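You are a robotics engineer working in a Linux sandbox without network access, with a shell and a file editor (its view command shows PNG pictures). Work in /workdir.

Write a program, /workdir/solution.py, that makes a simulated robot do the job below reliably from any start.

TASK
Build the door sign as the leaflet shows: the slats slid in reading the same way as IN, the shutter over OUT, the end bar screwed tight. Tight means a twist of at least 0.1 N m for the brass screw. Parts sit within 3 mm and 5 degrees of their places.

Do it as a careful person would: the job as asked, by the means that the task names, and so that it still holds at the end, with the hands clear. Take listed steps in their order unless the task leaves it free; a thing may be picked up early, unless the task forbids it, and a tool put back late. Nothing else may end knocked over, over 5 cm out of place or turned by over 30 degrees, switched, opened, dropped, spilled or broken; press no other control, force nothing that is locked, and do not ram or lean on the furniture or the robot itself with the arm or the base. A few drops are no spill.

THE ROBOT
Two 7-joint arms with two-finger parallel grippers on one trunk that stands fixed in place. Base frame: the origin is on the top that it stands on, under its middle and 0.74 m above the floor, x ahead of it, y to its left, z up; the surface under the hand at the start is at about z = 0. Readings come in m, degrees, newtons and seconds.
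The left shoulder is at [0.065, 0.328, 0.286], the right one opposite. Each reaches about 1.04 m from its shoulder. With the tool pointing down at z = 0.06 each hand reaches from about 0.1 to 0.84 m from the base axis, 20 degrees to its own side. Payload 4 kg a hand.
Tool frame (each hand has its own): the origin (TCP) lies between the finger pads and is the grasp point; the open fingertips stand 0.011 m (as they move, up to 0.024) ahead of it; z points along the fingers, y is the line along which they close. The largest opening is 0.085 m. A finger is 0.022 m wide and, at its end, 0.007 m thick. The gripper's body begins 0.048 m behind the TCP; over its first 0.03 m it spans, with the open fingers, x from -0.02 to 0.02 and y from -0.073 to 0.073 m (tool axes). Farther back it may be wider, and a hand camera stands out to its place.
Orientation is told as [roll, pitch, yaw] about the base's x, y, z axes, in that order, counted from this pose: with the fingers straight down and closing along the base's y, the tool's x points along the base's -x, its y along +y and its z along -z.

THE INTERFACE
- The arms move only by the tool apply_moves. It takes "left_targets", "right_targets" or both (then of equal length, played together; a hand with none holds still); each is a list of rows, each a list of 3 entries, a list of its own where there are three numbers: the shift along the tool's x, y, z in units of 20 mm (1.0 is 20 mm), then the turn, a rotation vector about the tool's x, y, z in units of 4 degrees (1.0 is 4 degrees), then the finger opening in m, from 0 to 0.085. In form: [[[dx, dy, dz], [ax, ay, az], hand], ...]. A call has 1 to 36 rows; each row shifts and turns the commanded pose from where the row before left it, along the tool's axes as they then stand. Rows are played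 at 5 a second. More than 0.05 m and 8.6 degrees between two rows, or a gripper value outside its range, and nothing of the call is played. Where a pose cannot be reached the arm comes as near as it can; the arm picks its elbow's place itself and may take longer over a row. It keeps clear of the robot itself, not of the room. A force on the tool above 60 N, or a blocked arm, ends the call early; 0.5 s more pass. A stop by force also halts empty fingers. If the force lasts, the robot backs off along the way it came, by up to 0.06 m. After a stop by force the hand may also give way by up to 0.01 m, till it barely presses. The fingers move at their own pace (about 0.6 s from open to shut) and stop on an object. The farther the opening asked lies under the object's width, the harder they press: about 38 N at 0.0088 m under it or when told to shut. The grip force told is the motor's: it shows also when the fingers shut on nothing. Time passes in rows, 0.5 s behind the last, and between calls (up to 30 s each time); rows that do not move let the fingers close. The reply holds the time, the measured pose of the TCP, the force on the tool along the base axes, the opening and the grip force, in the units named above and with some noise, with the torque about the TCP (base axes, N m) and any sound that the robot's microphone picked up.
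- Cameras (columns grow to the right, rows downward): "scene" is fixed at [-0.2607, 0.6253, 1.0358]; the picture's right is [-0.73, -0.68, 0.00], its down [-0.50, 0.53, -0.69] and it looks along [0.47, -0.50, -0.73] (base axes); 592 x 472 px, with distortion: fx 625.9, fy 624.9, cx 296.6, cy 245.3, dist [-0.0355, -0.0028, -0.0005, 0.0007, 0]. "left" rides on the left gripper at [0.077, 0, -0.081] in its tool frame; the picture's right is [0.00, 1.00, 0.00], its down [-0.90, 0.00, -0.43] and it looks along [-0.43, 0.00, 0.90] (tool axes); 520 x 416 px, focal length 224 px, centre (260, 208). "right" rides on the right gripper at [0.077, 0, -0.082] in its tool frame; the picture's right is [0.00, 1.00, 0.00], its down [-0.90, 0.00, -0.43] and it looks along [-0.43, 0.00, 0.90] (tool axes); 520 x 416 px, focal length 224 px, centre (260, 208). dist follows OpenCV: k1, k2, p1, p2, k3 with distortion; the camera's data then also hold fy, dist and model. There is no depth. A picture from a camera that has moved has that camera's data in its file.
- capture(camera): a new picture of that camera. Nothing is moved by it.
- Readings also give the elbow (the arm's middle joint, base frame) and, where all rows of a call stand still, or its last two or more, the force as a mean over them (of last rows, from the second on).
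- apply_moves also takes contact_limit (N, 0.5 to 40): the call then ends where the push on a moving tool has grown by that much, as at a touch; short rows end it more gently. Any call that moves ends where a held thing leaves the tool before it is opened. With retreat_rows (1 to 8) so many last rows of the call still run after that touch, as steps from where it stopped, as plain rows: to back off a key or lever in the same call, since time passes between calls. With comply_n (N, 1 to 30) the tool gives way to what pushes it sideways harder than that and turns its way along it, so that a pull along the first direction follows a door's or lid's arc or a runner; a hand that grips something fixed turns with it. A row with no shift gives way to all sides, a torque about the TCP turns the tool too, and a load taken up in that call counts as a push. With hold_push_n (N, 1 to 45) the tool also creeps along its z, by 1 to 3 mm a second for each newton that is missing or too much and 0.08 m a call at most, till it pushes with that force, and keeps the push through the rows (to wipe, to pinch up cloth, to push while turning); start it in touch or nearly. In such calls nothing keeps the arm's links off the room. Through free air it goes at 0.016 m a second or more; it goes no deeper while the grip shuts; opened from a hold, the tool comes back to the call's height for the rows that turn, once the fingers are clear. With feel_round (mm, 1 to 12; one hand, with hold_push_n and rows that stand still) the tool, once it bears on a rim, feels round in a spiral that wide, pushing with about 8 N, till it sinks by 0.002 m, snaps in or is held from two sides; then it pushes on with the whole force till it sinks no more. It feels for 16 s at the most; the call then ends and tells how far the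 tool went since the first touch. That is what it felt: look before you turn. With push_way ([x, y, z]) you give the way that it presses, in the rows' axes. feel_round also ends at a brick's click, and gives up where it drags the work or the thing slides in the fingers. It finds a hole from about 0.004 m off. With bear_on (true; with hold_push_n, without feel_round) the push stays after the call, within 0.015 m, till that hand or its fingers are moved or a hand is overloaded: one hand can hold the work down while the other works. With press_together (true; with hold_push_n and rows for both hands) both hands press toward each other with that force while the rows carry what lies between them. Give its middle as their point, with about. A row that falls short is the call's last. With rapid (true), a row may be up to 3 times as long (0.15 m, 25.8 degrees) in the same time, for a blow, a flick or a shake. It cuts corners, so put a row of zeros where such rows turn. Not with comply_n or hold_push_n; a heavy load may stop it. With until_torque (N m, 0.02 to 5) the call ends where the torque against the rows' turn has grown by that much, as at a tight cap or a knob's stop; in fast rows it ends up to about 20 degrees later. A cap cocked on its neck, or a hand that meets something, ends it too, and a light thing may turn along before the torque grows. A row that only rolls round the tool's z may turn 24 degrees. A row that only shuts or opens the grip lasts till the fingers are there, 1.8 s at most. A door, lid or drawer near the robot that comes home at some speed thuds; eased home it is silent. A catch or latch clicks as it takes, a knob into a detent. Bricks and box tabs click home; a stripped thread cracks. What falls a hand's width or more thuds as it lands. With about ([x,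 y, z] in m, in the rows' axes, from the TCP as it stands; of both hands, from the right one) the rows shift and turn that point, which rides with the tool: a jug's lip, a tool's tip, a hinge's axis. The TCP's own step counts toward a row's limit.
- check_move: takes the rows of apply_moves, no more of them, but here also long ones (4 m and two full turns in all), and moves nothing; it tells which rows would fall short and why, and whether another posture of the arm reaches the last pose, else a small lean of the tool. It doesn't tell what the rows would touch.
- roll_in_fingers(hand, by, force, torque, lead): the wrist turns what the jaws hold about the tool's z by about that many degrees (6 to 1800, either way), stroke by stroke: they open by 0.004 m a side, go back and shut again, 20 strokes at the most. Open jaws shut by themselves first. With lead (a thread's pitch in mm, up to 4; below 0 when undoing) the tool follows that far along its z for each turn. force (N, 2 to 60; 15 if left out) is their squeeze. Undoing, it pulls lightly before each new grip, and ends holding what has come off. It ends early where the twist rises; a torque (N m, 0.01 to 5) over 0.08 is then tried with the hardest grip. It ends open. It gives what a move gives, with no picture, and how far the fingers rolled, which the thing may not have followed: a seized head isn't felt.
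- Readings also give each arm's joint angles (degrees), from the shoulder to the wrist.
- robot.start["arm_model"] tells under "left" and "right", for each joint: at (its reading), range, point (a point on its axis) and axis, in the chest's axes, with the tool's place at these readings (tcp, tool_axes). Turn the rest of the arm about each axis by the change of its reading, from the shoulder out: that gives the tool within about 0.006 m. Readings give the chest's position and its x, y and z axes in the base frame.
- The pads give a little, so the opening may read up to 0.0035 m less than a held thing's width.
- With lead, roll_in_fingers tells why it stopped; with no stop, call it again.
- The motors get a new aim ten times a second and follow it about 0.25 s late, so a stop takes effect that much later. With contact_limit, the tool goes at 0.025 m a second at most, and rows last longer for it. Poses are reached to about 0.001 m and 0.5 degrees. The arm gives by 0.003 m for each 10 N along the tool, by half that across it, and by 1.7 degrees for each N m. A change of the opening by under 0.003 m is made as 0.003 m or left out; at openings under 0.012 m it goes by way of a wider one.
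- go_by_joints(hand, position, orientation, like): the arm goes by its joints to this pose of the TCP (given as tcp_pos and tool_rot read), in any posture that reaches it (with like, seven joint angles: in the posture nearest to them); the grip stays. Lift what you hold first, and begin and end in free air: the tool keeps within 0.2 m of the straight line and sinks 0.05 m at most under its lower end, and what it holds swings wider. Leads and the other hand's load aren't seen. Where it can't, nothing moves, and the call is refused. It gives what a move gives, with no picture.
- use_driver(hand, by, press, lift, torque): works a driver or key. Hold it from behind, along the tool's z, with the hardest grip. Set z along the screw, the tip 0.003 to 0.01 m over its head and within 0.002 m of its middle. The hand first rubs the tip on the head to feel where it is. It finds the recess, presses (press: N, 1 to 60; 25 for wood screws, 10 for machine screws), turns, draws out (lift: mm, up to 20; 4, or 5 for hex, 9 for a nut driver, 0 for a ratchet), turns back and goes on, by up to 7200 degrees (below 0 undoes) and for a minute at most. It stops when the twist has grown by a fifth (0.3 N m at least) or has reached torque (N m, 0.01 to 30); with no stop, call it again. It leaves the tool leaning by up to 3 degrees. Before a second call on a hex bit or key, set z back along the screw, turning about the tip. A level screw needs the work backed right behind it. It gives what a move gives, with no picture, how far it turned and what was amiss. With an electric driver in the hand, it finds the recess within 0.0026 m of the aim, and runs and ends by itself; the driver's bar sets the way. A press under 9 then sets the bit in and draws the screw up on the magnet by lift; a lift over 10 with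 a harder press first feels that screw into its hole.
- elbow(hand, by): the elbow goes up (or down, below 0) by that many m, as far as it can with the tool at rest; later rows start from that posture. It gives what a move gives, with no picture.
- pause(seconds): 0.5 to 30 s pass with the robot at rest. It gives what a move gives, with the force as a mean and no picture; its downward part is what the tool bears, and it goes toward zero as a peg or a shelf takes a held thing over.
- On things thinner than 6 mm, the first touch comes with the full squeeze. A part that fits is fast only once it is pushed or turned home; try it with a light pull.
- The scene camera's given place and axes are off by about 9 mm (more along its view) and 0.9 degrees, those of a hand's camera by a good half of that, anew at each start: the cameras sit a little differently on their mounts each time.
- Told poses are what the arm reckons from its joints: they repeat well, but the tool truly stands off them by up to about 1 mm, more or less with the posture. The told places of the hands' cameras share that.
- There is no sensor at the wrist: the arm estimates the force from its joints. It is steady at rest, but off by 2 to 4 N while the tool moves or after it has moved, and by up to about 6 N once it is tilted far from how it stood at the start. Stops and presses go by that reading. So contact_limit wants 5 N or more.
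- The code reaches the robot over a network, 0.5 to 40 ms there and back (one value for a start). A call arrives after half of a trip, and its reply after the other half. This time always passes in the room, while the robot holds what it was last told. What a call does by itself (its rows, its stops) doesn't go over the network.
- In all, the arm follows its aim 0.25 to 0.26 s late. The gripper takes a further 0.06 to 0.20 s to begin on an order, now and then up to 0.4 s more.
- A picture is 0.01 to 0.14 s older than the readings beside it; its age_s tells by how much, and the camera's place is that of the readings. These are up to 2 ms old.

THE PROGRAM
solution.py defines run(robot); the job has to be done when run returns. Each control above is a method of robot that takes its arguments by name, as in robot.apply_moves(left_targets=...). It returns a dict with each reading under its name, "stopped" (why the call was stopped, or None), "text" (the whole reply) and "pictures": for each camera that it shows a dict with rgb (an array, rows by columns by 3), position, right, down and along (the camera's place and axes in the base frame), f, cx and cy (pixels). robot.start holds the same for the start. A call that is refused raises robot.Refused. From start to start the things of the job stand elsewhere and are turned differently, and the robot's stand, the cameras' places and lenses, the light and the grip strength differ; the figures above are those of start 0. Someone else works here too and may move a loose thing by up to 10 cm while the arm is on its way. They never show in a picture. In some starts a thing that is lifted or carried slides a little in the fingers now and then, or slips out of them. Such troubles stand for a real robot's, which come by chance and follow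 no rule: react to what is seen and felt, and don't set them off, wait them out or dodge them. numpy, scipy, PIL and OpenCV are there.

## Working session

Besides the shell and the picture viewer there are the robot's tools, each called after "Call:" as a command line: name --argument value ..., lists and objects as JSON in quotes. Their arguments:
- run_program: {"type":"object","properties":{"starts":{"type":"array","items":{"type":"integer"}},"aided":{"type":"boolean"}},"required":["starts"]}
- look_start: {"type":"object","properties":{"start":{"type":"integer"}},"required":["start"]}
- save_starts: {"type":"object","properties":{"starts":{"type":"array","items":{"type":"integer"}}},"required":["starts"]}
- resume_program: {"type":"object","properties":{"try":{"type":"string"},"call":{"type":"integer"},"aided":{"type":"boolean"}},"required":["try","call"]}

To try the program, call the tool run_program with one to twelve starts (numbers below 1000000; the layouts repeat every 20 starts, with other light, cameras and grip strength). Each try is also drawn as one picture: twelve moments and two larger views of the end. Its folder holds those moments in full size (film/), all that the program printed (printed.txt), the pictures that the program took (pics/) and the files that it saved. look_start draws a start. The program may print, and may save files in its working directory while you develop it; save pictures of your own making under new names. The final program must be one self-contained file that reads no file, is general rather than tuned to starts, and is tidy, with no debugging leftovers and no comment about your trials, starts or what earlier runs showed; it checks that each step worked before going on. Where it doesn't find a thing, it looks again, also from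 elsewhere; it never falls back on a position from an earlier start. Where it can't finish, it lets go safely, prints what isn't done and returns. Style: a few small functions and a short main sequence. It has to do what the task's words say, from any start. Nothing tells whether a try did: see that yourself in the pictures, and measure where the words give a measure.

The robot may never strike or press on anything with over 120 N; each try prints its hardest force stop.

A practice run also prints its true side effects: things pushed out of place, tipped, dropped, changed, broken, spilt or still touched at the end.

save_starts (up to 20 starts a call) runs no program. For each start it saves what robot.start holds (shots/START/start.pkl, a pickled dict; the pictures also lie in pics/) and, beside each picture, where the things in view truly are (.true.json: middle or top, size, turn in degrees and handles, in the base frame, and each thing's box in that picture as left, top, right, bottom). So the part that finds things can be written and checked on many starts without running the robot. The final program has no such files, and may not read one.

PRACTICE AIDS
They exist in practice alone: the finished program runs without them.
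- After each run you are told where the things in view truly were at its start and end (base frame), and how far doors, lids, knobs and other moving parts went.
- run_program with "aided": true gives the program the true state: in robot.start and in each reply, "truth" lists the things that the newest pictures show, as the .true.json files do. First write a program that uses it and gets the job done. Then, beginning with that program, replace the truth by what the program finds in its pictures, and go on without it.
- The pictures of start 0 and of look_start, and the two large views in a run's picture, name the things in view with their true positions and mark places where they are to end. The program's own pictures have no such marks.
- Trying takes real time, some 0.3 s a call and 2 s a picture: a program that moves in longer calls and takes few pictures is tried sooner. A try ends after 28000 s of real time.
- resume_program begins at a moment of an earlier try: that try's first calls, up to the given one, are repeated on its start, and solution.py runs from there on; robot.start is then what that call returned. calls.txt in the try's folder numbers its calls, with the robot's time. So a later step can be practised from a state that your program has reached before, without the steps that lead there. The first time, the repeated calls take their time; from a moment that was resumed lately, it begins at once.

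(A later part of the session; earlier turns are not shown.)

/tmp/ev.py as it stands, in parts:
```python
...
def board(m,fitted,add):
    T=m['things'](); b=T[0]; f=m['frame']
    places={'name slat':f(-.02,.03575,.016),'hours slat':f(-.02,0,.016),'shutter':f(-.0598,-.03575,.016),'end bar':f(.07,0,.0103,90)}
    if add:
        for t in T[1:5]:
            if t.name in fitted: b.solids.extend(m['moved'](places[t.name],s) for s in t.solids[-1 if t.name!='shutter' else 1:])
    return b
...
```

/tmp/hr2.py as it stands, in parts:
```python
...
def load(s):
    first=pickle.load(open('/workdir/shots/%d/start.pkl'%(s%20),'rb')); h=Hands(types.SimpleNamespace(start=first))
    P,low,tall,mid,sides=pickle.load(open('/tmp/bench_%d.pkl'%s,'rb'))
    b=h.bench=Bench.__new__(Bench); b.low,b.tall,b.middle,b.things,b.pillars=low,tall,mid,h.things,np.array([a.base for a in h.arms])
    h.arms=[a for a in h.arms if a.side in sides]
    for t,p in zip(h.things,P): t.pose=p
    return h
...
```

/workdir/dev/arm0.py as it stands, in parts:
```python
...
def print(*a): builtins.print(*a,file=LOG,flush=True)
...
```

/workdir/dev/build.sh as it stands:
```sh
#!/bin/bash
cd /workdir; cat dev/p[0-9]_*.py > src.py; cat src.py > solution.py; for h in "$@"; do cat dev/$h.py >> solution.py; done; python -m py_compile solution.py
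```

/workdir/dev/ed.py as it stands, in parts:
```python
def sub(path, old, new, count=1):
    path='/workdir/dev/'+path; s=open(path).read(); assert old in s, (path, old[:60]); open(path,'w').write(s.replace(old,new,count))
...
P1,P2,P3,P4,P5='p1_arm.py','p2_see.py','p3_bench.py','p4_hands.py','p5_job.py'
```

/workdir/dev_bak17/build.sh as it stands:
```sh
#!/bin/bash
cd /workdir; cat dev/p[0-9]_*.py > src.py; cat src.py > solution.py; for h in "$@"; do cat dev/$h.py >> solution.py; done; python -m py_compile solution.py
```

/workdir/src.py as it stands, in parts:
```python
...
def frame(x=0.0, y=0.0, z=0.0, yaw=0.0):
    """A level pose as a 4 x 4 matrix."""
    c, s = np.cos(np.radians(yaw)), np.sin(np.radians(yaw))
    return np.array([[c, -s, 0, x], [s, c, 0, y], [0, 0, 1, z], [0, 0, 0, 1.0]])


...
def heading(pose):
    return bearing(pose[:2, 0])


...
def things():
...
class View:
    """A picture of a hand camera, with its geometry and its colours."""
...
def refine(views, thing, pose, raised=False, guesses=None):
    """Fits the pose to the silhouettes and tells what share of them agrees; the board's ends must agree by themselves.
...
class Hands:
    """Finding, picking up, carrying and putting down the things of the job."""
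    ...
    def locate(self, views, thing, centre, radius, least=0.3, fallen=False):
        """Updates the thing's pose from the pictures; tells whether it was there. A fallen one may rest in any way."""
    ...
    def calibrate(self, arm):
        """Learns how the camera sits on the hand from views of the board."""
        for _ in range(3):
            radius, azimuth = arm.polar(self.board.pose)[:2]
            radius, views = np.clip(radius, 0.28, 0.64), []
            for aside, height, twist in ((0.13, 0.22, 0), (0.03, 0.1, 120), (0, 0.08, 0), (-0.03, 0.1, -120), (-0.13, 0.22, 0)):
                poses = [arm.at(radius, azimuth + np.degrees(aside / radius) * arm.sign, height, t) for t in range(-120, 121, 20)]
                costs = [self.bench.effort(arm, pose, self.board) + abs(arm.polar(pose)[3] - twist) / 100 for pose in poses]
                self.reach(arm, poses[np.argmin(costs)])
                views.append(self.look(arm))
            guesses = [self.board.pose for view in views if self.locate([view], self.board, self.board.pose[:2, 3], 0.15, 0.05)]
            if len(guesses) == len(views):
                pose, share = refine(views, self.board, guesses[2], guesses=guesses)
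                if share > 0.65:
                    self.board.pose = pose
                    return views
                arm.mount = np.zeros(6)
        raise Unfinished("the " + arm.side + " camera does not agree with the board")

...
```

View /tmp/m.png

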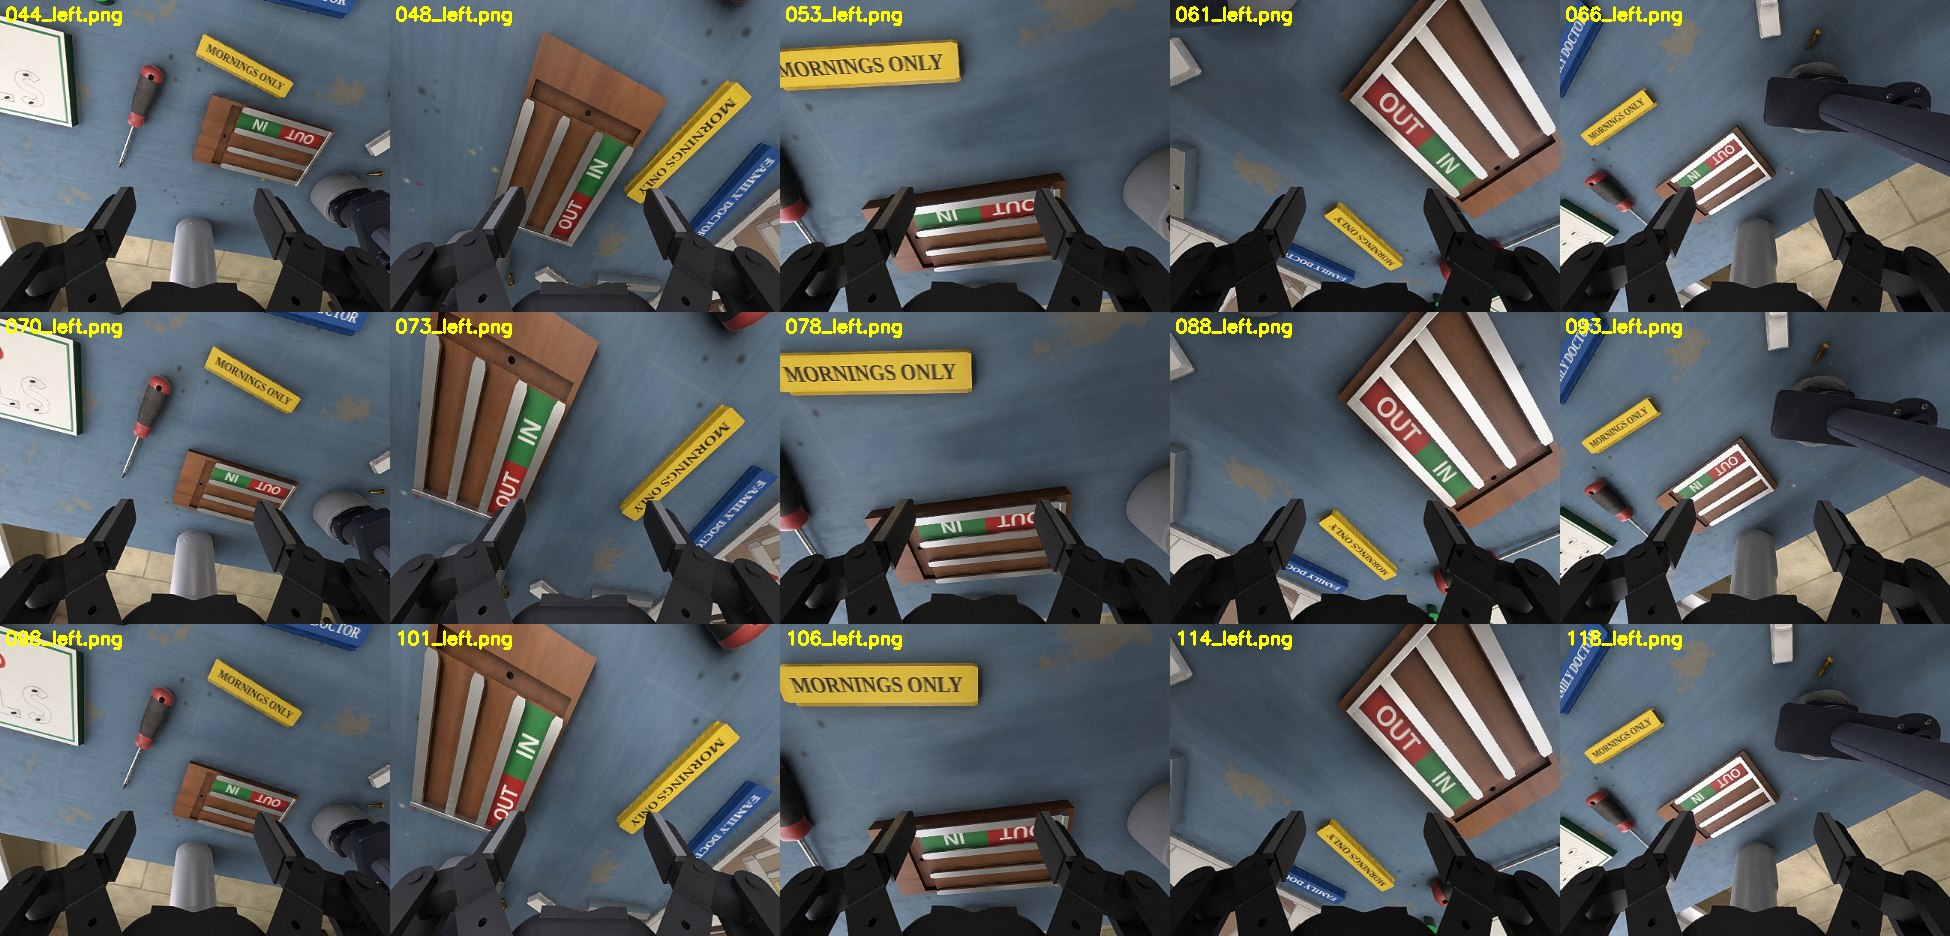

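```bash
cd /workdir; cat > /tmp/rep222.py <<'E'
import sys,json,glob,numpy as np,cv2,types
sys.path.insert(0,'/workdir')
import importlib, src as S
from PIL import Image
d='/workdir/runs/078_start222/pics/'
def pic(n):
    j=json.load(open(d+n+'.json')); j={k:(np.array(v) if isinstance(v,list) else v) for k,v in j.items()}; j['rgb']=np.array(Image.open(d+n+'.png').convert('RGB')); return j
T=np.array([[0,1,0],[-0.9,0,-0.43],[-0.43,0,0.9]]); T=T/np.linalg.norm(T,axis=1,keepdims=True)
def view(arm,n):
    p=pic(n); A=np.array([p['right'],p['down'],p['along']])
    R=A.T@T; pose=np.eye(4); pose[:3,:3]=R; pose[:3,3]=p['position']-R@[0.077,0,-0.081]
    arm.pose=pose; arm.lever=A@(p['position']-pose[:3,3])
    return S.View(arm,p)
arm=types.SimpleNamespace(width=0.085,load=None,mount=np.zeros(6))
H=S.Hands.__new__(S.Hands); H.things=S.things(); H.board=H.things[0]; H.bench=None
H.board.pose=S.frame(0.196,0.098,0,43)
for names in (['044','048','053','061','066'],['070','073','078','088','093'],['098','101','106','114','118']):
    views=[view(arm,n+'_left') for n in names]; g=[]; ok=[]
    for v,n in zip(views,names):
        f=H.locate([v],H.board,H.board.pose[:2,3],0.15,0.05)
        print(n,f,np.round(H.board.pose[:2,3],4),round(S.heading(H.board.pose),1))
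        if f: g.append(H.board.pose); ok.append(v)
    pose,share=S.refine(ok,H.board,g[len(g)//2],guesses=g)
    print(' found-only',len(ok),np.round(pose[:2,3],4),round(S.heading(pose),1),round(share,2),np.round(arm.mount*1000,1)); arm.mount=np.zeros(6)
E
python3 /tmp/rep222.py
```

```text
044 True [0.1954 0.1007] 42.1
048 True [0.1958 0.1005] 41.9
053 False [0.1958 0.1005] 41.9
061 True [0.1587 0.1827] 41.7
066 True [0.158  0.1806] 41.5
 found-only 4 [0.1881 0.1404] 22.5 0.37 [  -3.1  -21.1   24.    94.1  116.3 -345.1]
070 True [0.1581 0.1835] 41.4
073 True [0.1624 0.184 ] 42.0
078 False [0.1624 0.184 ] 42.0
088 True [0.1585 0.1827] 41.7
093 True [0.1582 0.1807] 41.6
 found-only 4 [0.1571 0.1826] 42.3 0.91 [ 0.2  0.5 -2.3  1.9  2.3 14.8]
098 True [0.1583 0.1835] 41.4
101 True [0.1621 0.184 ] 42.0
106 False [0.1621 0.184 ] 42.0
114 True [0.1585 0.1826] 41.7
118 True [0.1595 0.1818] 41.6
 found-only 4 [0.1572 0.1826] 42.3 0.9 [ 0.4  0.3 -2.3  2.6  2.4 13.3]
```

```bash
cd /workdir; for s in 220 223 224 226 227 229 230 237 238 221 235; do echo "$s: $(grep -c Stopped runs/078_start$s/printed.txt) $(cat runs/078_start$s/printed.txt | head -3)"; done; python3 - <<'E'
import cv2,numpy as np
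ims=[]
for s in (220,223,224,226,227,229,230,237,238,221,235):
    im=cv2.imread(f'/workdir/runs/078_start{s}/film.png')[600:1000,40:600]; im=im.copy(); cv2.putText(im,str(s),(5,25),0,0.9,(0,255,255),2); ims.append(im)
ims.append(ims[0]*0)
cv2.imwrite('/tmp/e.png',np.vstack([np.hstack(ims[i:i+4]) for i in range(0,12,4)]))
E
sed -n 900,1400p solution.py
```

```text
220: 0 
223: 0 
224: 0 
226: 0 
227: 0 
229: 0 
230: 0 
237: 0 
238: 0 
221: 0 
235: 0 
                return alike(thing.pose, expected)
        self.find(thing)
        return False

    def pick(self, arm, thing, grip):
        if self.approach(arm, thing, grip) and not self.close_on(arm, thing, grip):
            arm.rise(0.1)
            if thing.raised:
                thing.failed_grips.append(grip)
            if thing is self.board or thing.raised or self.bench.effort(arm, thing.pose @ grip, thing) < 1:
                self.find(thing)
            else:
                self.shove(thing)
        return arm.load is thing

    def close_on(self, arm, thing, grip):
        arm.opening = thing.width + 0.014
        arm.slide(frame(z=0.028) @ thing.pose @ grip)
        if not self.confirm(self.look(arm), thing):
            return False
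        goal = thing.pose @ grip
        if not (arm.slide(goal, 0.005, contact_limit=8) or thing.raised and arm.pose[2, 3] < goal[2, 3] + thing.top):
            return False
        if arm.stopped:
            arm.slide(frame(z=0.001) @ arm.aim)
        arm.grip(0.0)
        if abs(arm.width - thing.width + 0.0005) > (0.008 if thing.raised else 0.0025):
            arm.grip(thing.width + 0.014)
            return False
        arm.reference, thing.pose = self.look(arm), arm.squared(thing.pose, grip)
        self.confirm(arm.reference, thing)
        arm.load, arm.held = thing, np.linalg.inv(arm.pose) @ arm.squared(thing.pose, grip)
        thing.home = thing.pose if thing.home is None else thing.home
        thing.failed_grips.clear()
        return True

    def shove(self, thing):
        """Pushes a thing that is hemmed in along its length, towards where it is easier to take."""
        options = []
        for (x, yaw), y in product([(thing.low[0] - 0.015, 0), (thing.high[0] + 0.015, 180)], (0, 0.004, -0.004)):
            start = thing.pose @ frame(x, y, 0.033 + fingertip(0), yaw)
            arm, above, effort = self.easiest([start @ pointing(), start @ frame(yaw=180) @ pointing()], thing)
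            effort += 300 * max(0.0, 0.012 - self.bench.room(start[None, None, :3, 3], thing).min())
            effort += min(pushes / 2 + self.bench.effort(arm, frame(*start[:3, 0] * 0.045 * pushes) @ thing.pose @ grip, thing)
                          for pushes in (1, 2, 3, 4) for grip in thing.spare_grips)
            options.append((effort, arm, above, frame(*start[:3, 0] * 0.045)))
        effort, arm, above, push = min(options, key=lambda option: option[0])
        if effort > 10 or not self.reach(arm, above, 0.0):
            raise Unfinished("there is no good hold on the " + thing.name)
        arm.slide(frame(z=-0.03) @ above, 0.004, contact_limit=6)
        arm.slide(push @ arm.aim, 0.005, contact_limit=10)
        self.find(thing)

    def carry(self, arm, goal):
        """Takes the load gently to where the tool is over its goal; False if it was dropped or did not get there."""
        radius, *rest = arm.polar(goal)
        over, thing = arm.at(np.clip(radius, 0.25, 0.71), *rest), arm.load
        bow, high = self.bench.route(arm, arm.lifted(over, 0.03))
        height = max(0.038 if high else 0.026, arm.lowest(arm.aim), 0.01 + thing.raised * moved(thing.pose, thing.corners)[:, 2].max())
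        if arm.slide(arm.lifted(arm.aim, height), 0.008):
            arm.play([arm.lifted(pose, height) for pose in [*arm.sweep(over, 0.025, bow), over]], free=True)
        return not self.dropped(arm) and np.linalg.norm((arm.pose - over)[:2]) < 0.1 and np.linalg.norm((arm.pose - over)[:2, 3]) < 0.03

    def dropped(self, arm):
        thing = arm.load
        if arm.width > thing.width - 0.003 and "left the tool" not in str(arm.stopped):
            return False
        thing.pose = frame(*arm.pose[:2, 3], 0, heading(thing.pose))
        arm.rise(0.1)
        arm.load = None
        self.find(thing)
        return True

    def steady(self, arm, view):
        """Whether the load sits in the fingers as it did when it was gripped."""
        if arm.load.name == "screwdriver":
            return True
        if arm.load.name == "screw":
            return abs(screw_length(view) - screw_length(arm.reference)) < 0.0019
        shifted = [abs(shift) > 0.9 for shift, match in creep(arm.reference, view, arm.load, arm.held) if match > 0.8]
        return sum(shifted) < min(2, len(shifted))

    def lay(self, arm, spot):
        """Carries the load to a spot on the bench and sets it down."""
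        goal = arm.tool_for(spot)
        if self.carry(arm, goal):
            if arm.slide(frame(z=0.022) @ goal, 0.02):
                arm.slide(frame(z=0.0003) @ goal, 0.005, contact_limit=6)
            if not self.dropped(arm):
                arm.load.pose = spot
                arm.release()
                arm.rise(arm.aim[2, 3] + 0.07)

    def put_aside(self, arm):
        """Lays down what the hand still holds on the nearest free spot."""
        thing = arm.load
        for attempt in range(4):
            if arm.load and attempt > 1:
                arm.anchor()
            if arm.load:
                thing.pose = footprint(arm.pose @ arm.held)
                spots = self.bench.spots(thing)[:800]
                self.lay(arm, min(spots, key=lambda spot: max(self.bench.effort(arm, arm.tool_for(spot), thing), 0.5)))
        if arm.load:
            raise Unfinished("the " + thing.name + " cannot be laid down")

    def plan(self, thing, pose, ends):
        """The least awkward way to take the thing from the pose to one of the ends: effort, arm, grip, goal."""
        takes = {arm: [(self.bench.effort(arm, pose @ grip, thing), arm.polar(pose @ grip)[3], grip) for grip in thing.grips]
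                 for arm in self.arms}
        options = [(take + effort + abs(twist - last_twist) / 1000 + 0.2 * arm.parked, arm, grip, goal)
                   for effort, arm, last_twist, goal in ends for take, twist, grip in takes[arm]]
        return min(options, key=lambda option: option[0])

    def shift(self, thing, spots, onward=lambda spot: 0.0):
        """The least awkward way to lay the thing on one of the spots and to go on from there: effort, arm, grip, spot."""
        takes = [(self.bench.effort(arm, thing.pose @ grip, thing) + 0.2 * arm.parked + 5 * abs(grip[0, 3])
                  + sum(grip is failed for failed in thing.failed_grips), arm, grip)
                 for arm in self.arms for grip in thing.spare_grips]
        best = (np.inf, None, None, None)
        for spot in spots:
            rest = onward(spot)
            for take, arm, grip in takes:
                if take + rest < best[0] - 0.3:
                    effort = take + rest + self.bench.effort(arm, spot @ grip, thing)
                    best = (effort, arm, grip, spot) if effort < best[0] - 0.3 else best
            if best[0] < 0.7 + min(take[0] for take in takes):
                break
        return best

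    def take(self, thing, ways):
        """Picks the thing up so that the tool can go one of the ways, or else lays it where that is easier.

        Returns the arm, where the tool starts on that way, and where the thing then is.
        """
        ends = [(max(self.bench.effort(arm, pose, thing) for pose in way), arm, arm.polar(way[0])[3], way[0])
                for arm in self.arms for way in ways]
        least = {arm: min(end[0] for end in ends if end[1] is arm) for arm in self.arms}
        ends = [end for end in ends if end[0] <= least[end[1]] + 0.5]
        effort, arm, grip, goal = self.plan(thing, thing.pose, ends)
        effort, detour = np.inf if thing.raised else effort, (np.inf,)
        if effort > 2:
            detour = self.shift(thing, self.bench.spots(thing)[:800], lambda spot: self.plan(thing, spot, ends)[0])
        if min(effort, detour[0]) > 6:
            self.shove(thing)
        elif detour[0] + 1 < effort:
            _, arm, grip, spot = detour
            if self.pick(arm, thing, grip):
                self.lay(arm, spot)
                self.put_aside(arm)
        else:
            self.pick(arm, thing, grip)
        return arm, goal, goal @ np.linalg.inv(grip)

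    def turn_over(self, slat):
        """Swings a slat that lies on its face over its end, and lets it sink onto its back."""
        over = frame(slat.low[0], 0, 0.002) @ pitch(120) @ frame(slat.low[0], 0, -slat.top) @ slat.grips[0]
        arm, goal, _ = self.take(slat, [[spot @ over] for spot in self.bench.spots(slat)[:150]])
        if arm.load and self.carry(arm, goal):
            arm.slide(goal, 0.005, contact_limit=10)
            arm.release()
            slat.pose = goal @ np.linalg.inv(over)
            self.find(slat)
        self.put_aside(arm)

    def bring(self, thing, ways, hole_level=None):
        """Tries to bring the thing near the start of one of the tool's ways, given in the board's frame.

        Returns the arm, which is empty if that failed, and the thing's place on the board.
        """
        arm, goal, place = self.take(thing, self.board.pose @ np.array(ways))
        place = np.linalg.inv(self.board.pose) @ place
        if arm.load and self.carry(arm, self.hover(goal, thing)):
            view = self.look(arm)
            if not self.sight(view, hole_level):
                self.locate([view], self.board, self.board.pose[:2, 3], 0.13, 0.15)
                self.put_aside(arm)
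                self.inspect(HOLE, 0)
                self.clear_lane()
            elif self.steady(arm, view):
                return arm, place
        self.put_aside(arm)
        return arm, place

    def fetch(self, thing, ways, hole_level=None):
        for _ in range(24):
            if thing.face_down:
                self.turn_over(thing)
            else:
                arm, place = self.bring(thing, ways, hole_level)
                if arm.load:
                    return arm, place
        raise Unfinished("the " + thing.name + " could not be brought to the board")

    def hover(self, goal, thing):
        """A tool pose short of the goal from which the camera sees the board past the load."""
        pose = frame(*self.board.pose[:2, 0] * 0.02) @ goal
        return footprint(pose) @ frame(-0.02) @ pointing() if thing.name == "screw" else pose

    def sight(self, view, hole_level):
        """Whether the board is about where it was; its pose is refined by its outline and, at a given level, its hole."""
        before, there = self.board.pose, self.confirm(view, self.board)
        for pose in (self.board.pose, before) if hole_level else ():
            hole = dark_spot(view, pose @ frame(HOLE, 0, hole_level))
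            if hole is not None and (there or refine([view], self.board, before)[1] > 0.3):
                self.board.pose = hole @ frame(-HOLE, 0, -hole_level)
                return True
        return there

    def inspect(self, x, y):
        """Looks straight down on a point of the board and brings the board's pose up to date."""
        for _ in range(3):
            before = self.board.pose
            arm, pose, _ = self.easiest([before @ frame(x, y, 0.125, yaw) @ frame(-0.077) @ pointing()
                                         for yaw in (180, 135, 225, 90, 270, 45, 315, 0)])
            self.reach(arm, pose)
            view = self.look(arm)
            if not self.follow([view]):
                self.find(self.board)
            if np.linalg.norm(moved(before, [x, y, 0]) - moved(self.board.pose, [x, y, 0])) < 0.02:
                return view
        raise Unfinished("the board keeps moving")

    def follow(self, views):
        """Follows the board where it has been pushed along or turned a little."""
        starts = [frame(shift) for shift in (0, -0.008, -0.016, -0.024, -0.032)]
        starts += [frame(HOLE, yaw=turn) @ frame(-HOLE) for turn in (-6, -12, -18)]
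        fits = [refine(views, self.board, self.board.pose @ start) for start in starts]
        pose, share = max([(pose, share * (np.linalg.norm((pose - self.board.pose)[:2, 3]) < 0.042)) for pose, share in fits],
                          key=lambda fit: fit[1])
        if share > 0.55:
            self.board.pose = pose
        return share > 0.55

    def feel(self, highest):
        """The height of what lies at the board's hole, felt with the shut fingers."""
        arm, pose, _ = self.easiest([self.board.pose @ frame(HOLE, 0, fingertip(0), yaw) @ pointing() for yaw in (90, -90)])
        self.reach(arm, frame(z=0.05) @ pose, 0.0)
        arm.slide(frame(z=highest + 0.003) @ pose, 0.015)
        arm.slide(frame(z=BAR_TOP - 0.004) @ pose, 0.002, contact_limit=6)
        height = arm.pose[2, 3] - fingertip(0)
        arm.rise(0.07)
        return height

    def hindrance(self, pose):
        """How much too awkward it is to set in the slats and to push them home with the board at this pose."""
        worst = 2.0
        for half, track in ((0.08, TRACK), (0.08, 0), (0.04, -TRACK)):
            for xs, yaws in (([MOUTH + half], [180]), ([MOUTH + 2 * half, CLOSED_END + 2 * half], [180, 0])):
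                ways = [[pose @ frame(x, track, 0.045, yaw) @ pointing() for x in xs] for yaw in yaws]
                efforts = [max(self.bench.effort(arm, tool, self.board) for tool in way) for arm in self.arms for way in ways]
                worst = max(worst, min(efforts))
        return (worst - 2) / 5

    def drag_plan(self):
        """How the board is best dragged to where it can be worked on: arm, grip and path; None if it had better stay."""
        board, (moves, costs) = self.board, self.bench.board_moves(self.arms)
        takes = [(arm, grip) for arm in self.arms for grip in board.grips if self.bench.effort(arm, board.pose @ grip, board) < 2]
        least, plan = costs[abs(moves).max(1).argmin()] + self.hindrance(board.pose) - 0.06, None
        for move, cost in zip(moves[:300] if takes else (), costs):
            if cost < least and (cost := cost + self.hindrance(board.pose @ frame(*move))) < least:
                steps = int(max(np.hypot(*move[:2]) / 0.01, abs(move[3]) / 3)) + 2
                path = [board.pose @ frame(*move * share) for share in np.linspace(0, 1, steps)]
                efforts = [max(self.bench.effort(arm, pose @ grip, board) for pose in path[::-3]) + 5 * abs(grip[0, 3])
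                           for arm, grip in takes]
                if min(efforts) < 2:
                    least, plan = cost, (*takes[np.argmin(efforts)], path)
        return plan

    def clear_lane(self):
        """Drags the board by its inner rails where there is no room or reach to slide the slats in."""
        board = self.board
        for _ in range(0 if any(thing.fitted for thing in self.things) else 6):
            plan = self.drag_plan()
            if plan is None:
                return
            arm, grip, path = plan
            if self.pick(arm, board, grip):
                arm.play([arm.tool_for(pose) for pose in path[1:] + path[-1:]])
                board.pose = footprint(arm.pose @ arm.held)
                arm.release()
                self.inspect(0, 0)
                if np.linalg.norm((board.pose - path[-1])[:2, 3]) < 0.008:
                    return

    def withdraw(self):
        """Lays down whatever is held and takes the arms clear of the work."""
        for arm in self.arms:
            try:
                self.put_aside(arm)
                arm.park()
            except (Unfinished, self.robot.Refused) as reason:
                print(f"The {arm.side} arm stays where it is: {reason}.")


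def nose_depth(board, slat, pose, track):
    """How far the slat's nose lies under the rails of the track; below 0 if it does not."""
    local = np.linalg.inv(board.pose) @ pose
    x, y, z = min(moved(local, [[slat.low[0], 0, 0], [slat.high[0], 0, 0]]), key=lambda end: end[0])
    return MOUTH - x if abs(y - track) < 0.004 and abs(z - FACE) < 0.005 and abs(local[1, 0]) < 0.1 else -1.0


def start_in_track(hands, slat, track, lift):
    """Sets the slat's nose squarely under the rails and lets go, or else lays the slat aside again."""
    half, board = slat.high[0], hands.board
    depth = min(0.03, half / 2)
    arm, place = hands.fetch(slat, [[frame(MOUTH + 0.006 + half, track, FACE + lift) @ slat.grips[0]]])
    mouth = arm.tool_for(board.pose @ place)
    if arm.slide(frame(z=0.005) @ mouth, 0.01):
        arm.slide(mouth, 0.002)
    nose = [-half * place[0, 0], 0, 0]
    sag = moved(board.pose @ place, nose) - moved(arm.pose @ arm.held, nose)
    if arm.stopped or sag[2] < -0.0016:
        return hands.put_aside(arm)
    inward = 0.006 + depth
    for _ in range(3):
        arm.slide(frame(*sag) @ arm.tool_for(board.pose @ frame(-inward) @ place), 0.004)
        if hands.dropped(arm):
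            return
        view, pose = hands.look(arm), arm.pose @ arm.held
        if not (hands.follow([view]) and hands.steady(arm, view) and nose_depth(board, slat, pose, track) > 0.009):
            arm.slide(frame(z=-0.001) @ arm.aim)
            arm.slide(frame(*board.pose[:2, 0] * (depth + 0.015)) @ arm.aim, 0.004)
            if not hands.follow([hands.look(arm)]) or nose_depth(board, slat, arm.pose @ arm.held, track) < 0.003:
                hands.put_aside(arm)
                hands.inspect(HOLE, 0)
                return
            break
        if abs(pose[:2, 0] @ board.pose[:2, 1]) < 0.025:
            break
        inward = 0.008 + nose_depth(board, slat, pose, track)
    slat.pose = arm.pose @ arm.held
    arm.release()
    arm.rise(0.06)


def push_home(hands, slat, track, gap):
    """Pushes the slat with the shut fingers over the gap to the closed end, until the bare track begins where it should."""
    home, board = CLOSED_END + 2 * slat.high[0], hands.board
    for _ in range(3):
        behind = board.pose @ frame(home + gap + 0.019, track, FACE + 0.0035 + fingertip(0))
        push = frame(*board.pose[:2, 0] * -(gap + 0.0105))
        arm, start, _ = hands.easiest([behind @ frame(yaw=yaw) @ pointing() for yaw in (180, 0)], onward=[push])
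        hands.reach(arm, frame(z=0.03) @ start, 0.0)
        if arm.slide(start, 0.005, contact_limit=8):
            arm.slide(push @ start, 0.007)
            arm.slide(frame(*board.pose[:2, 0] * 0.005) @ arm.aim)
        view, xs = hands.inspect(home, track), np.arange(home - 0.008, home + 0.008, 0.0005)
        plane = board.pose @ frame(0, track, FACE + 0.007)
        bare = sum(chart([view], colour, plane, xs, np.arange(-0.007, 0.0071, 0.001)).mean(0) for colour in ("wood", "green"))
        if -0.003 < xs[(bare > 0.5).argmax()] - home < 0.0036:
            return
    raise Unfinished("the " + slat.name + " does not go home")


def slide_in(hands, slat, track):
    for lift in (0.0005, 0.0005, 0.001, 0.0, 0.001) * 2:
        start_in_track(hands, slat, track, lift)
        depth = nose_depth(hands.board, slat, slat.pose, track)
        if depth > 0.003:
            slat.fitted, slat.pose = True, None
            return push_home(hands, slat, track, MOUTH - depth - CLOSED_END)
    raise Unfinished("the " + slat.name + " does not enter its track")


def lift_out(hands, bar):
    """Takes a bar that lies wrongly in its pocket by its end, one finger down in the shutter's track, and lays it aside."""
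    bar.pose = hands.board.pose @ frame(HOLE, 0, POCKET_FLOOR, 90)
    arm, pose, _ = hands.easiest([hands.board.pose @ frame(HOLE, -TRACK, FACE + 0.001 + fingertip(0.02), yaw) @ pointing()
                                  for yaw in (90, -90)])
    hands.reach(arm, frame(z=0.04) @ pose, 0.04)
    if not arm.slide(pose, 0.004, contact_limit=8):
        arm.slide(frame(z=0.002) @ arm.aim)
    arm.grip(0.0)
    arm.load, arm.held = bar, np.linalg.inv(arm.pose) @ bar.pose
    hands.put_aside(arm)


def roll_over(hands, arm, bar):
    """Sets the bar down tilted past its edge, so that it comes to lie on its next side."""
    def tools(spot):
        return arm.tool_for(spot), arm.tool_for(spot @ frame(yaw=90) @ pitch(51) @ frame(-bar.width / 2, yaw=-90))

    bar.pose = footprint(arm.pose @ arm.held)
    spot = min(hands.bench.spots(bar)[:300], key=lambda spot: max(0.5, *(hands.bench.effort(arm, tool, bar) for tool in tools(spot))))
    upright, tilted = tools(spot)
    if hands.carry(arm, upright):
        arm.slide(frame(z=0.008) @ tilted, 0.02)
        arm.slide(frame(z=-0.002) @ tilted, 0.001, contact_limit=5)
        arm.grip(bar.width + 0.004)
        arm.load, bar.pose = None, spot
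        arm.slide(arm.aim @ frame(z=-0.04), 0.005)
        arm.slide(frame(z=0.08) @ upright)
        hands.find(bar)
    hands.put_aside(arm)


def lower_bar(hands, bar):
    """Lowers the bar to the mouth of its pocket, the fingertips just above the slats, and lets go, or else lays it aside again."""
    arm, place = hands.bring(bar, [[frame(HOLE, 0, FACE, 90) @ grip] for grip in bar.grips], POCKET_FLOOR)
    if arm.load and dark_spot(arm.reference, arm.reference.tool @ arm.held @ frame(z=bar.top)) is None:
        roll_over(hands, arm, bar)
    if arm.load:
        goal = arm.tool_for(hands.board.pose @ place)
        goal[2, 3] = SLAT_TOP + 0.0008 + fingertip(bar.width)
        arm.slide(frame(z=0.014) @ goal, 0.01)
        error = (goal - frame(z=-0.014) @ arm.pose)[:3, 3]
        arm.slide(frame(*error[:2] * 0.7) @ goal, 0.002, contact_limit=6)
        if not hands.dropped(arm) and np.linalg.norm((arm.pose - goal)[:2, 3]) < 0.0015 and arm.pose[2, 3] < goal[2, 3] + 0.003:
            bar.pose = arm.pose @ arm.held
            arm.release()
        hands.put_aside(arm)


def set_bar(hands, bar):
    for _ in range(30):
        local = np.linalg.inv(hands.board.pose @ frame(HOLE)) @ bar.pose
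        if abs(local[0, 3]) > 0.008 or abs(local[1, 3]) > 0.02 or abs(local[0, 0]) > 0.2:
            lower_bar(hands, bar)
            continue
        hole = dark_spot(hands.inspect(HOLE, 0), hands.board.pose @ frame(HOLE, 0, BAR_TOP))
        if hole is not None and abs(hands.feel(0.04) - BAR_TOP) < 0.0015:
            bar.fitted, bar.pose = True, None
            return
        lift_out(hands, bar)
    raise Unfinished("the end bar is not in its pocket")


def sees_head(hands):
    """Whether the brass head shows where the bar's hole is."""
    view, ticks = hands.inspect(HOLE, 0), np.arange(-0.004, 0.0041, 0.001)
    return chart([view], "verdant", hands.board.pose @ frame(HOLE, 0, 0.032), ticks, ticks).mean() > 0.04


def stand_screw(hands, screw):
    """Drops the screw into the bar's hole, feeling for it before letting go."""
    offsets = [(0, 0), (2, 0), (-2, 0), (0, 2), (0, -2), (2, 2), (-2, -2), (2, -2), (-2, 2), (4, 0), (-4, 0)]
    ways = [[frame(HOLE, 0, BAR_TOP, yaw) @ SCREW_STANDING @ SCREW_GRIP] for yaw in range(90, 271, 30)]
    for _ in range(5):
        arm, place = hands.fetch(screw, ways, BAR_TOP)
        rim = arm.tool_for(hands.board.pose @ place)
        entered = False
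        for offset in offsets if arm.travel(frame(z=0.012) @ rim) else ():
            aim = frame(*moved(frame(yaw=heading(rim)), [*offset, 0]) / 1000) @ rim
            arm.slide(frame(z=0.003) @ aim, 0.004)
            arm.slide(frame(z=-0.0085) @ aim, 0.002, contact_limit=6)
            entered = arm.pose[2, 3] < rim[2, 3] - 0.005
            if entered or arm.width < screw.width - 0.003:
                break
            arm.slide(frame(z=0.004) @ arm.aim)
        if entered or arm.width < screw.width - 0.003:
            arm.release()
            arm.rise(0.1)
            if sees_head(hands) and 0.029 < hands.feel(0.04) < 0.037:
                screw.fitted, screw.pose = True, None
                return
            screw.pose = hands.board.pose @ frame(HOLE)
            hands.find(screw)
        else:
            hands.put_aside(arm)
    raise Unfinished("the screw is not in its hole")


def straddle(hands):
    """Sets the open fingers on the bar on both sides of the screw's head, clear of the slat's end; returns the arm."""
    for _ in range(3):
        arm, pose, _ = hands.easiest([hands.board.pose @ frame(HOLE + 0.006, 0, BAR_TOP + fingertip(0.02), yaw) @ pointing()
                                      for yaw in (0, 180)])
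        hands.reach(arm, frame(z=0.03) @ pose, 0.02)
        if arm.slide(frame(z=0.004) @ pose, 0.005, contact_limit=8):
            arm.slide(frame(z=-0.003) @ pose, 0.001, contact_limit=5)
        if abs(arm.pose[2, 3] - pose[2, 3]) < 0.0015:
            return arm
        hands.inspect(HOLE, 0)
    raise Unfinished("the fingers do not get to the screw's head")


def roll_down(hands):
    """Rolls the screw between the fingertips, which pass just above the slats, until it resists or sinks out of their reach."""
    arm, stalls = straddle(hands), 0
    start = arm.at(*arm.polar(hands.board.pose @ frame(HOLE))[:2], arm.pose[2, 3] + 0.0021, 90)
    arm.slide(frame(z=0.004) @ arm.aim)
    for _ in range(20):
        arm.travel(frame(z=0.001) @ start)
        arm.slide(start)
        arm.note(hands.robot.roll_in_fingers(hand=arm.side, by=180, force=15, torque=0.08))
        arm.aim, arm.adrift = arm.pose, True
        stalls += arm.reply["fingers rolled"] < 30
        if stalls == 2:
            break
    if not sees_head(hands):
        raise Unfinished("the screw has left its hole")


def gauge_tip(hands, arm, place):
    """Touches the bench with the screwdriver and looks at its tip, to learn how it now sits in the fingers."""
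    touch = arm.tool_for(hands.board.pose @ place)
    arm.slide(frame(z=0.042) @ touch)
    arm.slide(frame(z=0.014) @ touch, 0.01)
    missed = arm.slide(frame(z=-0.008) @ touch, 0.002, contact_limit=8)
    bottom = arm.pose[2, 3]
```

View /tmp/e.png

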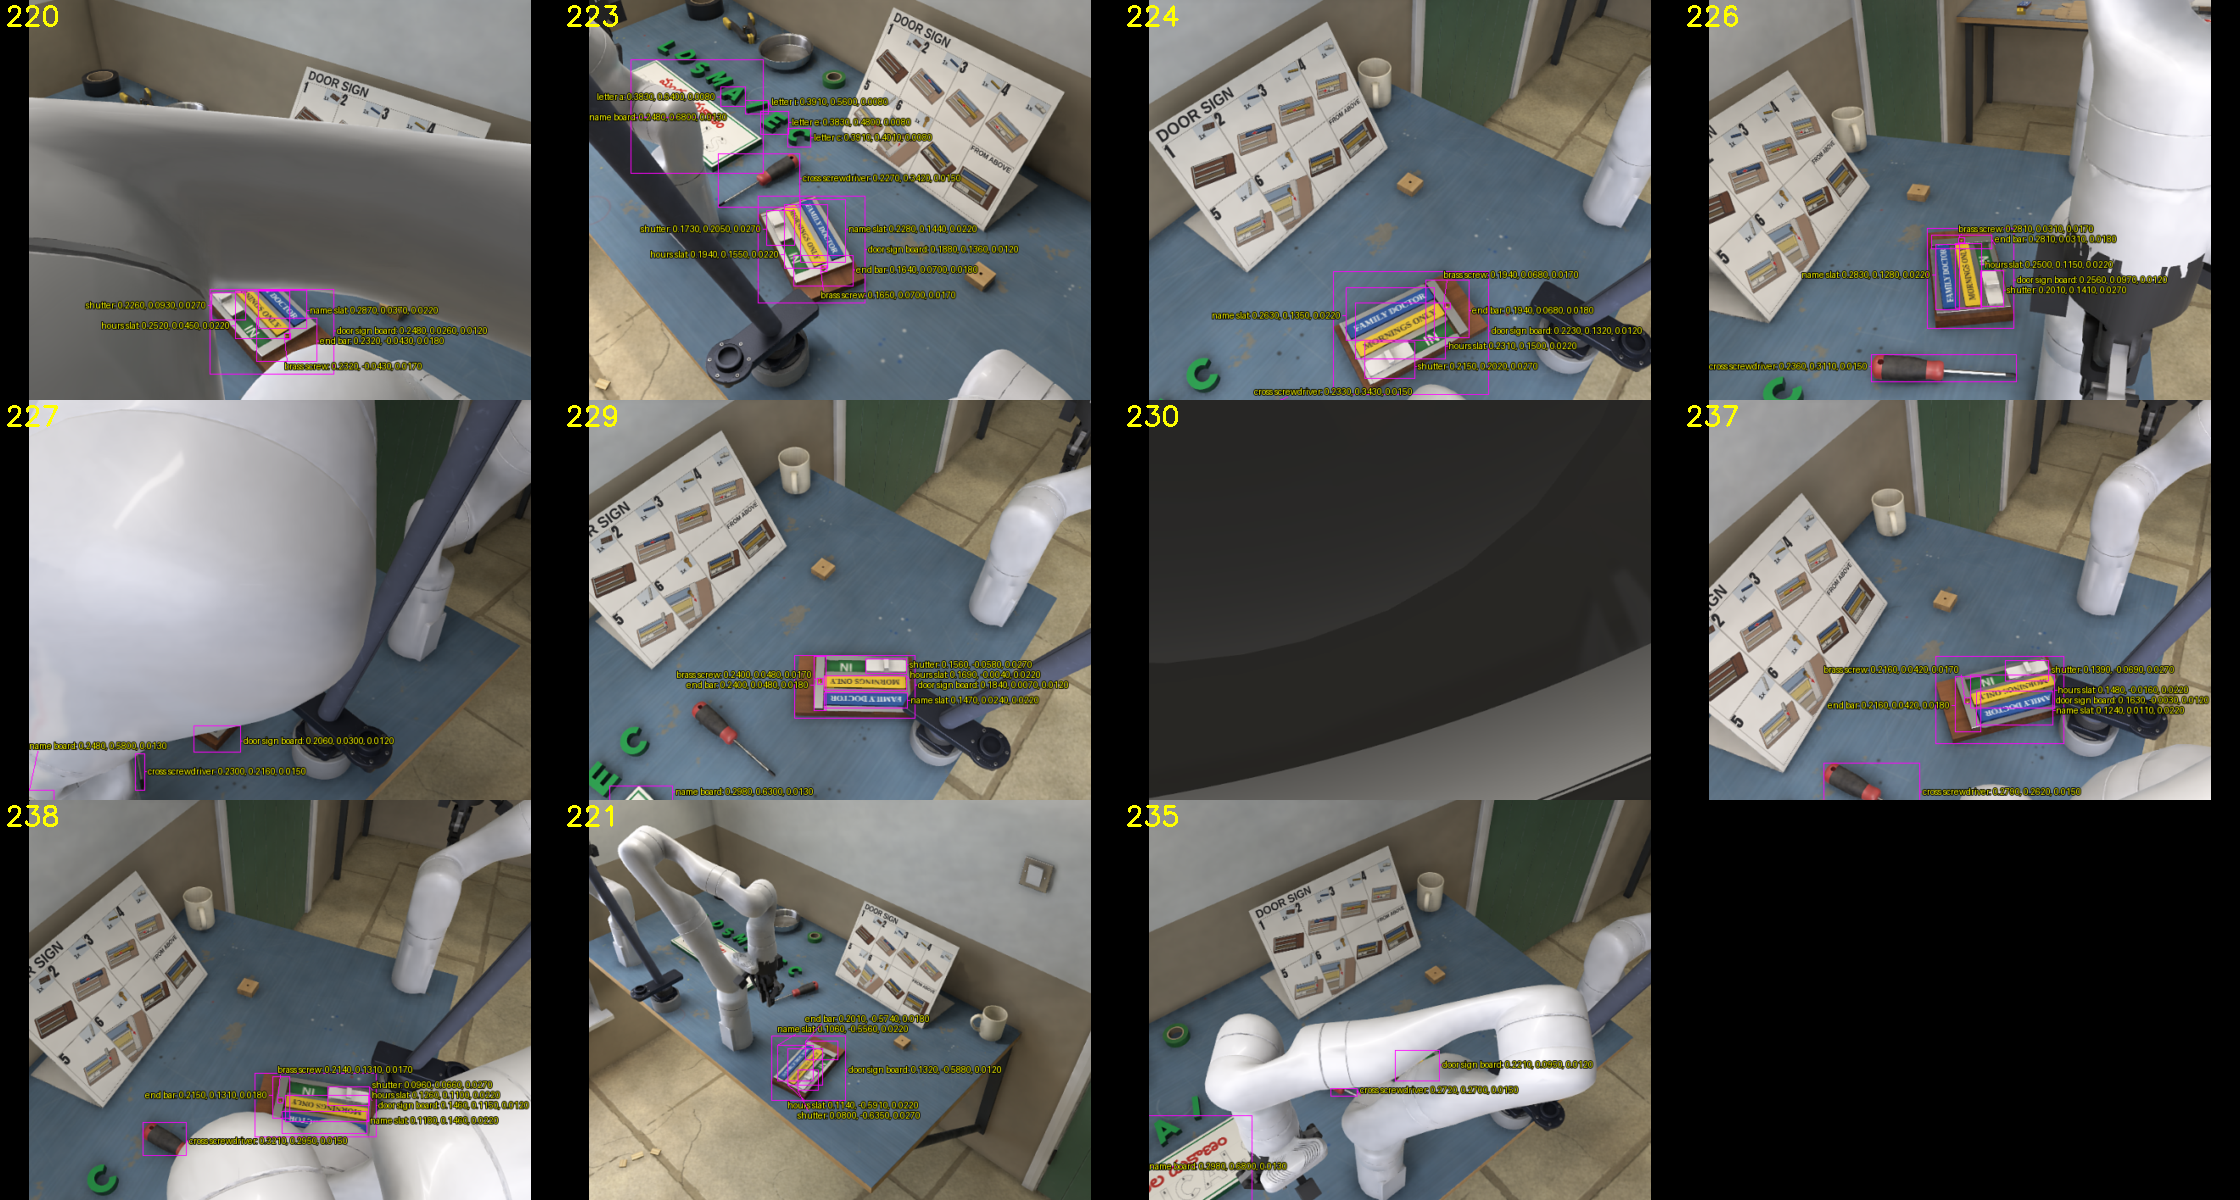

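```bash
cd /workdir; cat >> /tmp/rep222.py <<'E'
print('all views')
H.board.pose=S.frame(0.196,0.098,0,43)
for names in (['044','048','053','061','066'],['070','073','078','088','093'],['098','101','106','114','118']):
    views=[view(arm,n+'_left') for n in names]
    found,g=zip(*[(H.locate([v],H.board,H.board.pose[:2,3],0.15,0.05),H.board.pose) for v in views])
    pose,share=S.refine(views,H.board,g[2],guesses=g)
    print(found,np.round(pose[:2,3],4),round(S.heading(pose),1),round(share,2),np.round(arm.mount*1000,1)); arm.mount=np.zeros(6)
E
python3 /tmp/rep222.py | tail -4; grep -n "def calibrate" dev/p[0-9]_*.py; cat dev/ed.py
```

```text
all views
(True, True, False, True, True) [0.1947 0.1316] 24.4 0.59 [  15.1  -15.2   -8.8    8.6  131.1 -276.8]
(True, True, False, True, True) [0.157  0.1827] 42.3 0.92 [ 0.2  0.1 -2.5  3.4  2.3 14.9]
(True, True, False, True, True) [0.1572 0.1827] 42.2 0.91 [ 0.4  0.  -2.3  3.6  2.3 13.1]
dev/p4_hands.py:101:    def calibrate(self, arm):
def sub(path, old, new, count=1):
    path='/workdir/dev/'+path; s=open(path).read(); assert old in s, (path, old[:60]); open(path,'w').write(s.replace(old,new,count))
def between(path, a, b, new):
    path='/workdir/dev/'+path; s=open(path).read(); i=s.index(a); j=s.index(b,i) if b else len(s); open(path,'w').write(s[:i]+new+s[j:])
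P1,P2,P3,P4,P5='p1_arm.py','p2_see.py','p3_bench.py','p4_hands.py','p5_job.py'
```

```bash
cd /workdir; cp -r dev dev_bak18; cd dev; python3 - <<'E'
from ed import *
sub(P4,'''            guesses = [self.board.pose for view in views if self.locate([view], self.board, self.board.pose[:2, 3], 0.15, 0.05)]
            if len(guesses) == len(views):
                pose, share = refine(views, self.board, guesses[2], guesses=guesses)
                if share > 0.65:
''','''            found, guesses = zip(*[(self.locate([view], self.board, self.board.pose[:2, 3], 0.15, 0.05), self.board.pose)
                                   for view in views])
            if sum(found) > 2:
                pose, share = refine(views, self.board, guesses[2], guesses=guesses)
                if share > 0.65 and abs(arm.mount).max() < 0.06:
''')
sub(P4,'''"""Learns how the camera sits on the hand from views of the board."""''','''"""Learns how the camera sits on the hand from views of the board, in some of which the fingers may hide it."""''')
E
cd ..; cp solution.py /tmp/sol078.py; dev/build.sh; cmp src.py solution.py && diff /tmp/sol078.py solution.py; grep -h -i "mount" runs/077_start*/log.txt runs/072_start*/log.txt 2>/dev/null | head -50
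```

```text
857c857
<         """Learns how the camera sits on the hand from views of the board."""
---
>         """Learns how the camera sits on the hand from views of the board, in some of which the fingers may hide it."""
866,867c866,868
<             guesses = [self.board.pose for view in views if self.locate([view], self.board, self.board.pose[:2, 3], 0.15, 0.05)]
<             if len(guesses) == len(views):
---
>             found, guesses = zip(*[(self.locate([view], self.board, self.board.pose[:2, 3], 0.15, 0.05), self.board.pose)
>                                    for view in views])
>             if sum(found) > 2:
869c870
<                 if share > 0.65:
---
>                 if share > 0.65 and abs(arm.mount).max() < 0.06:
```

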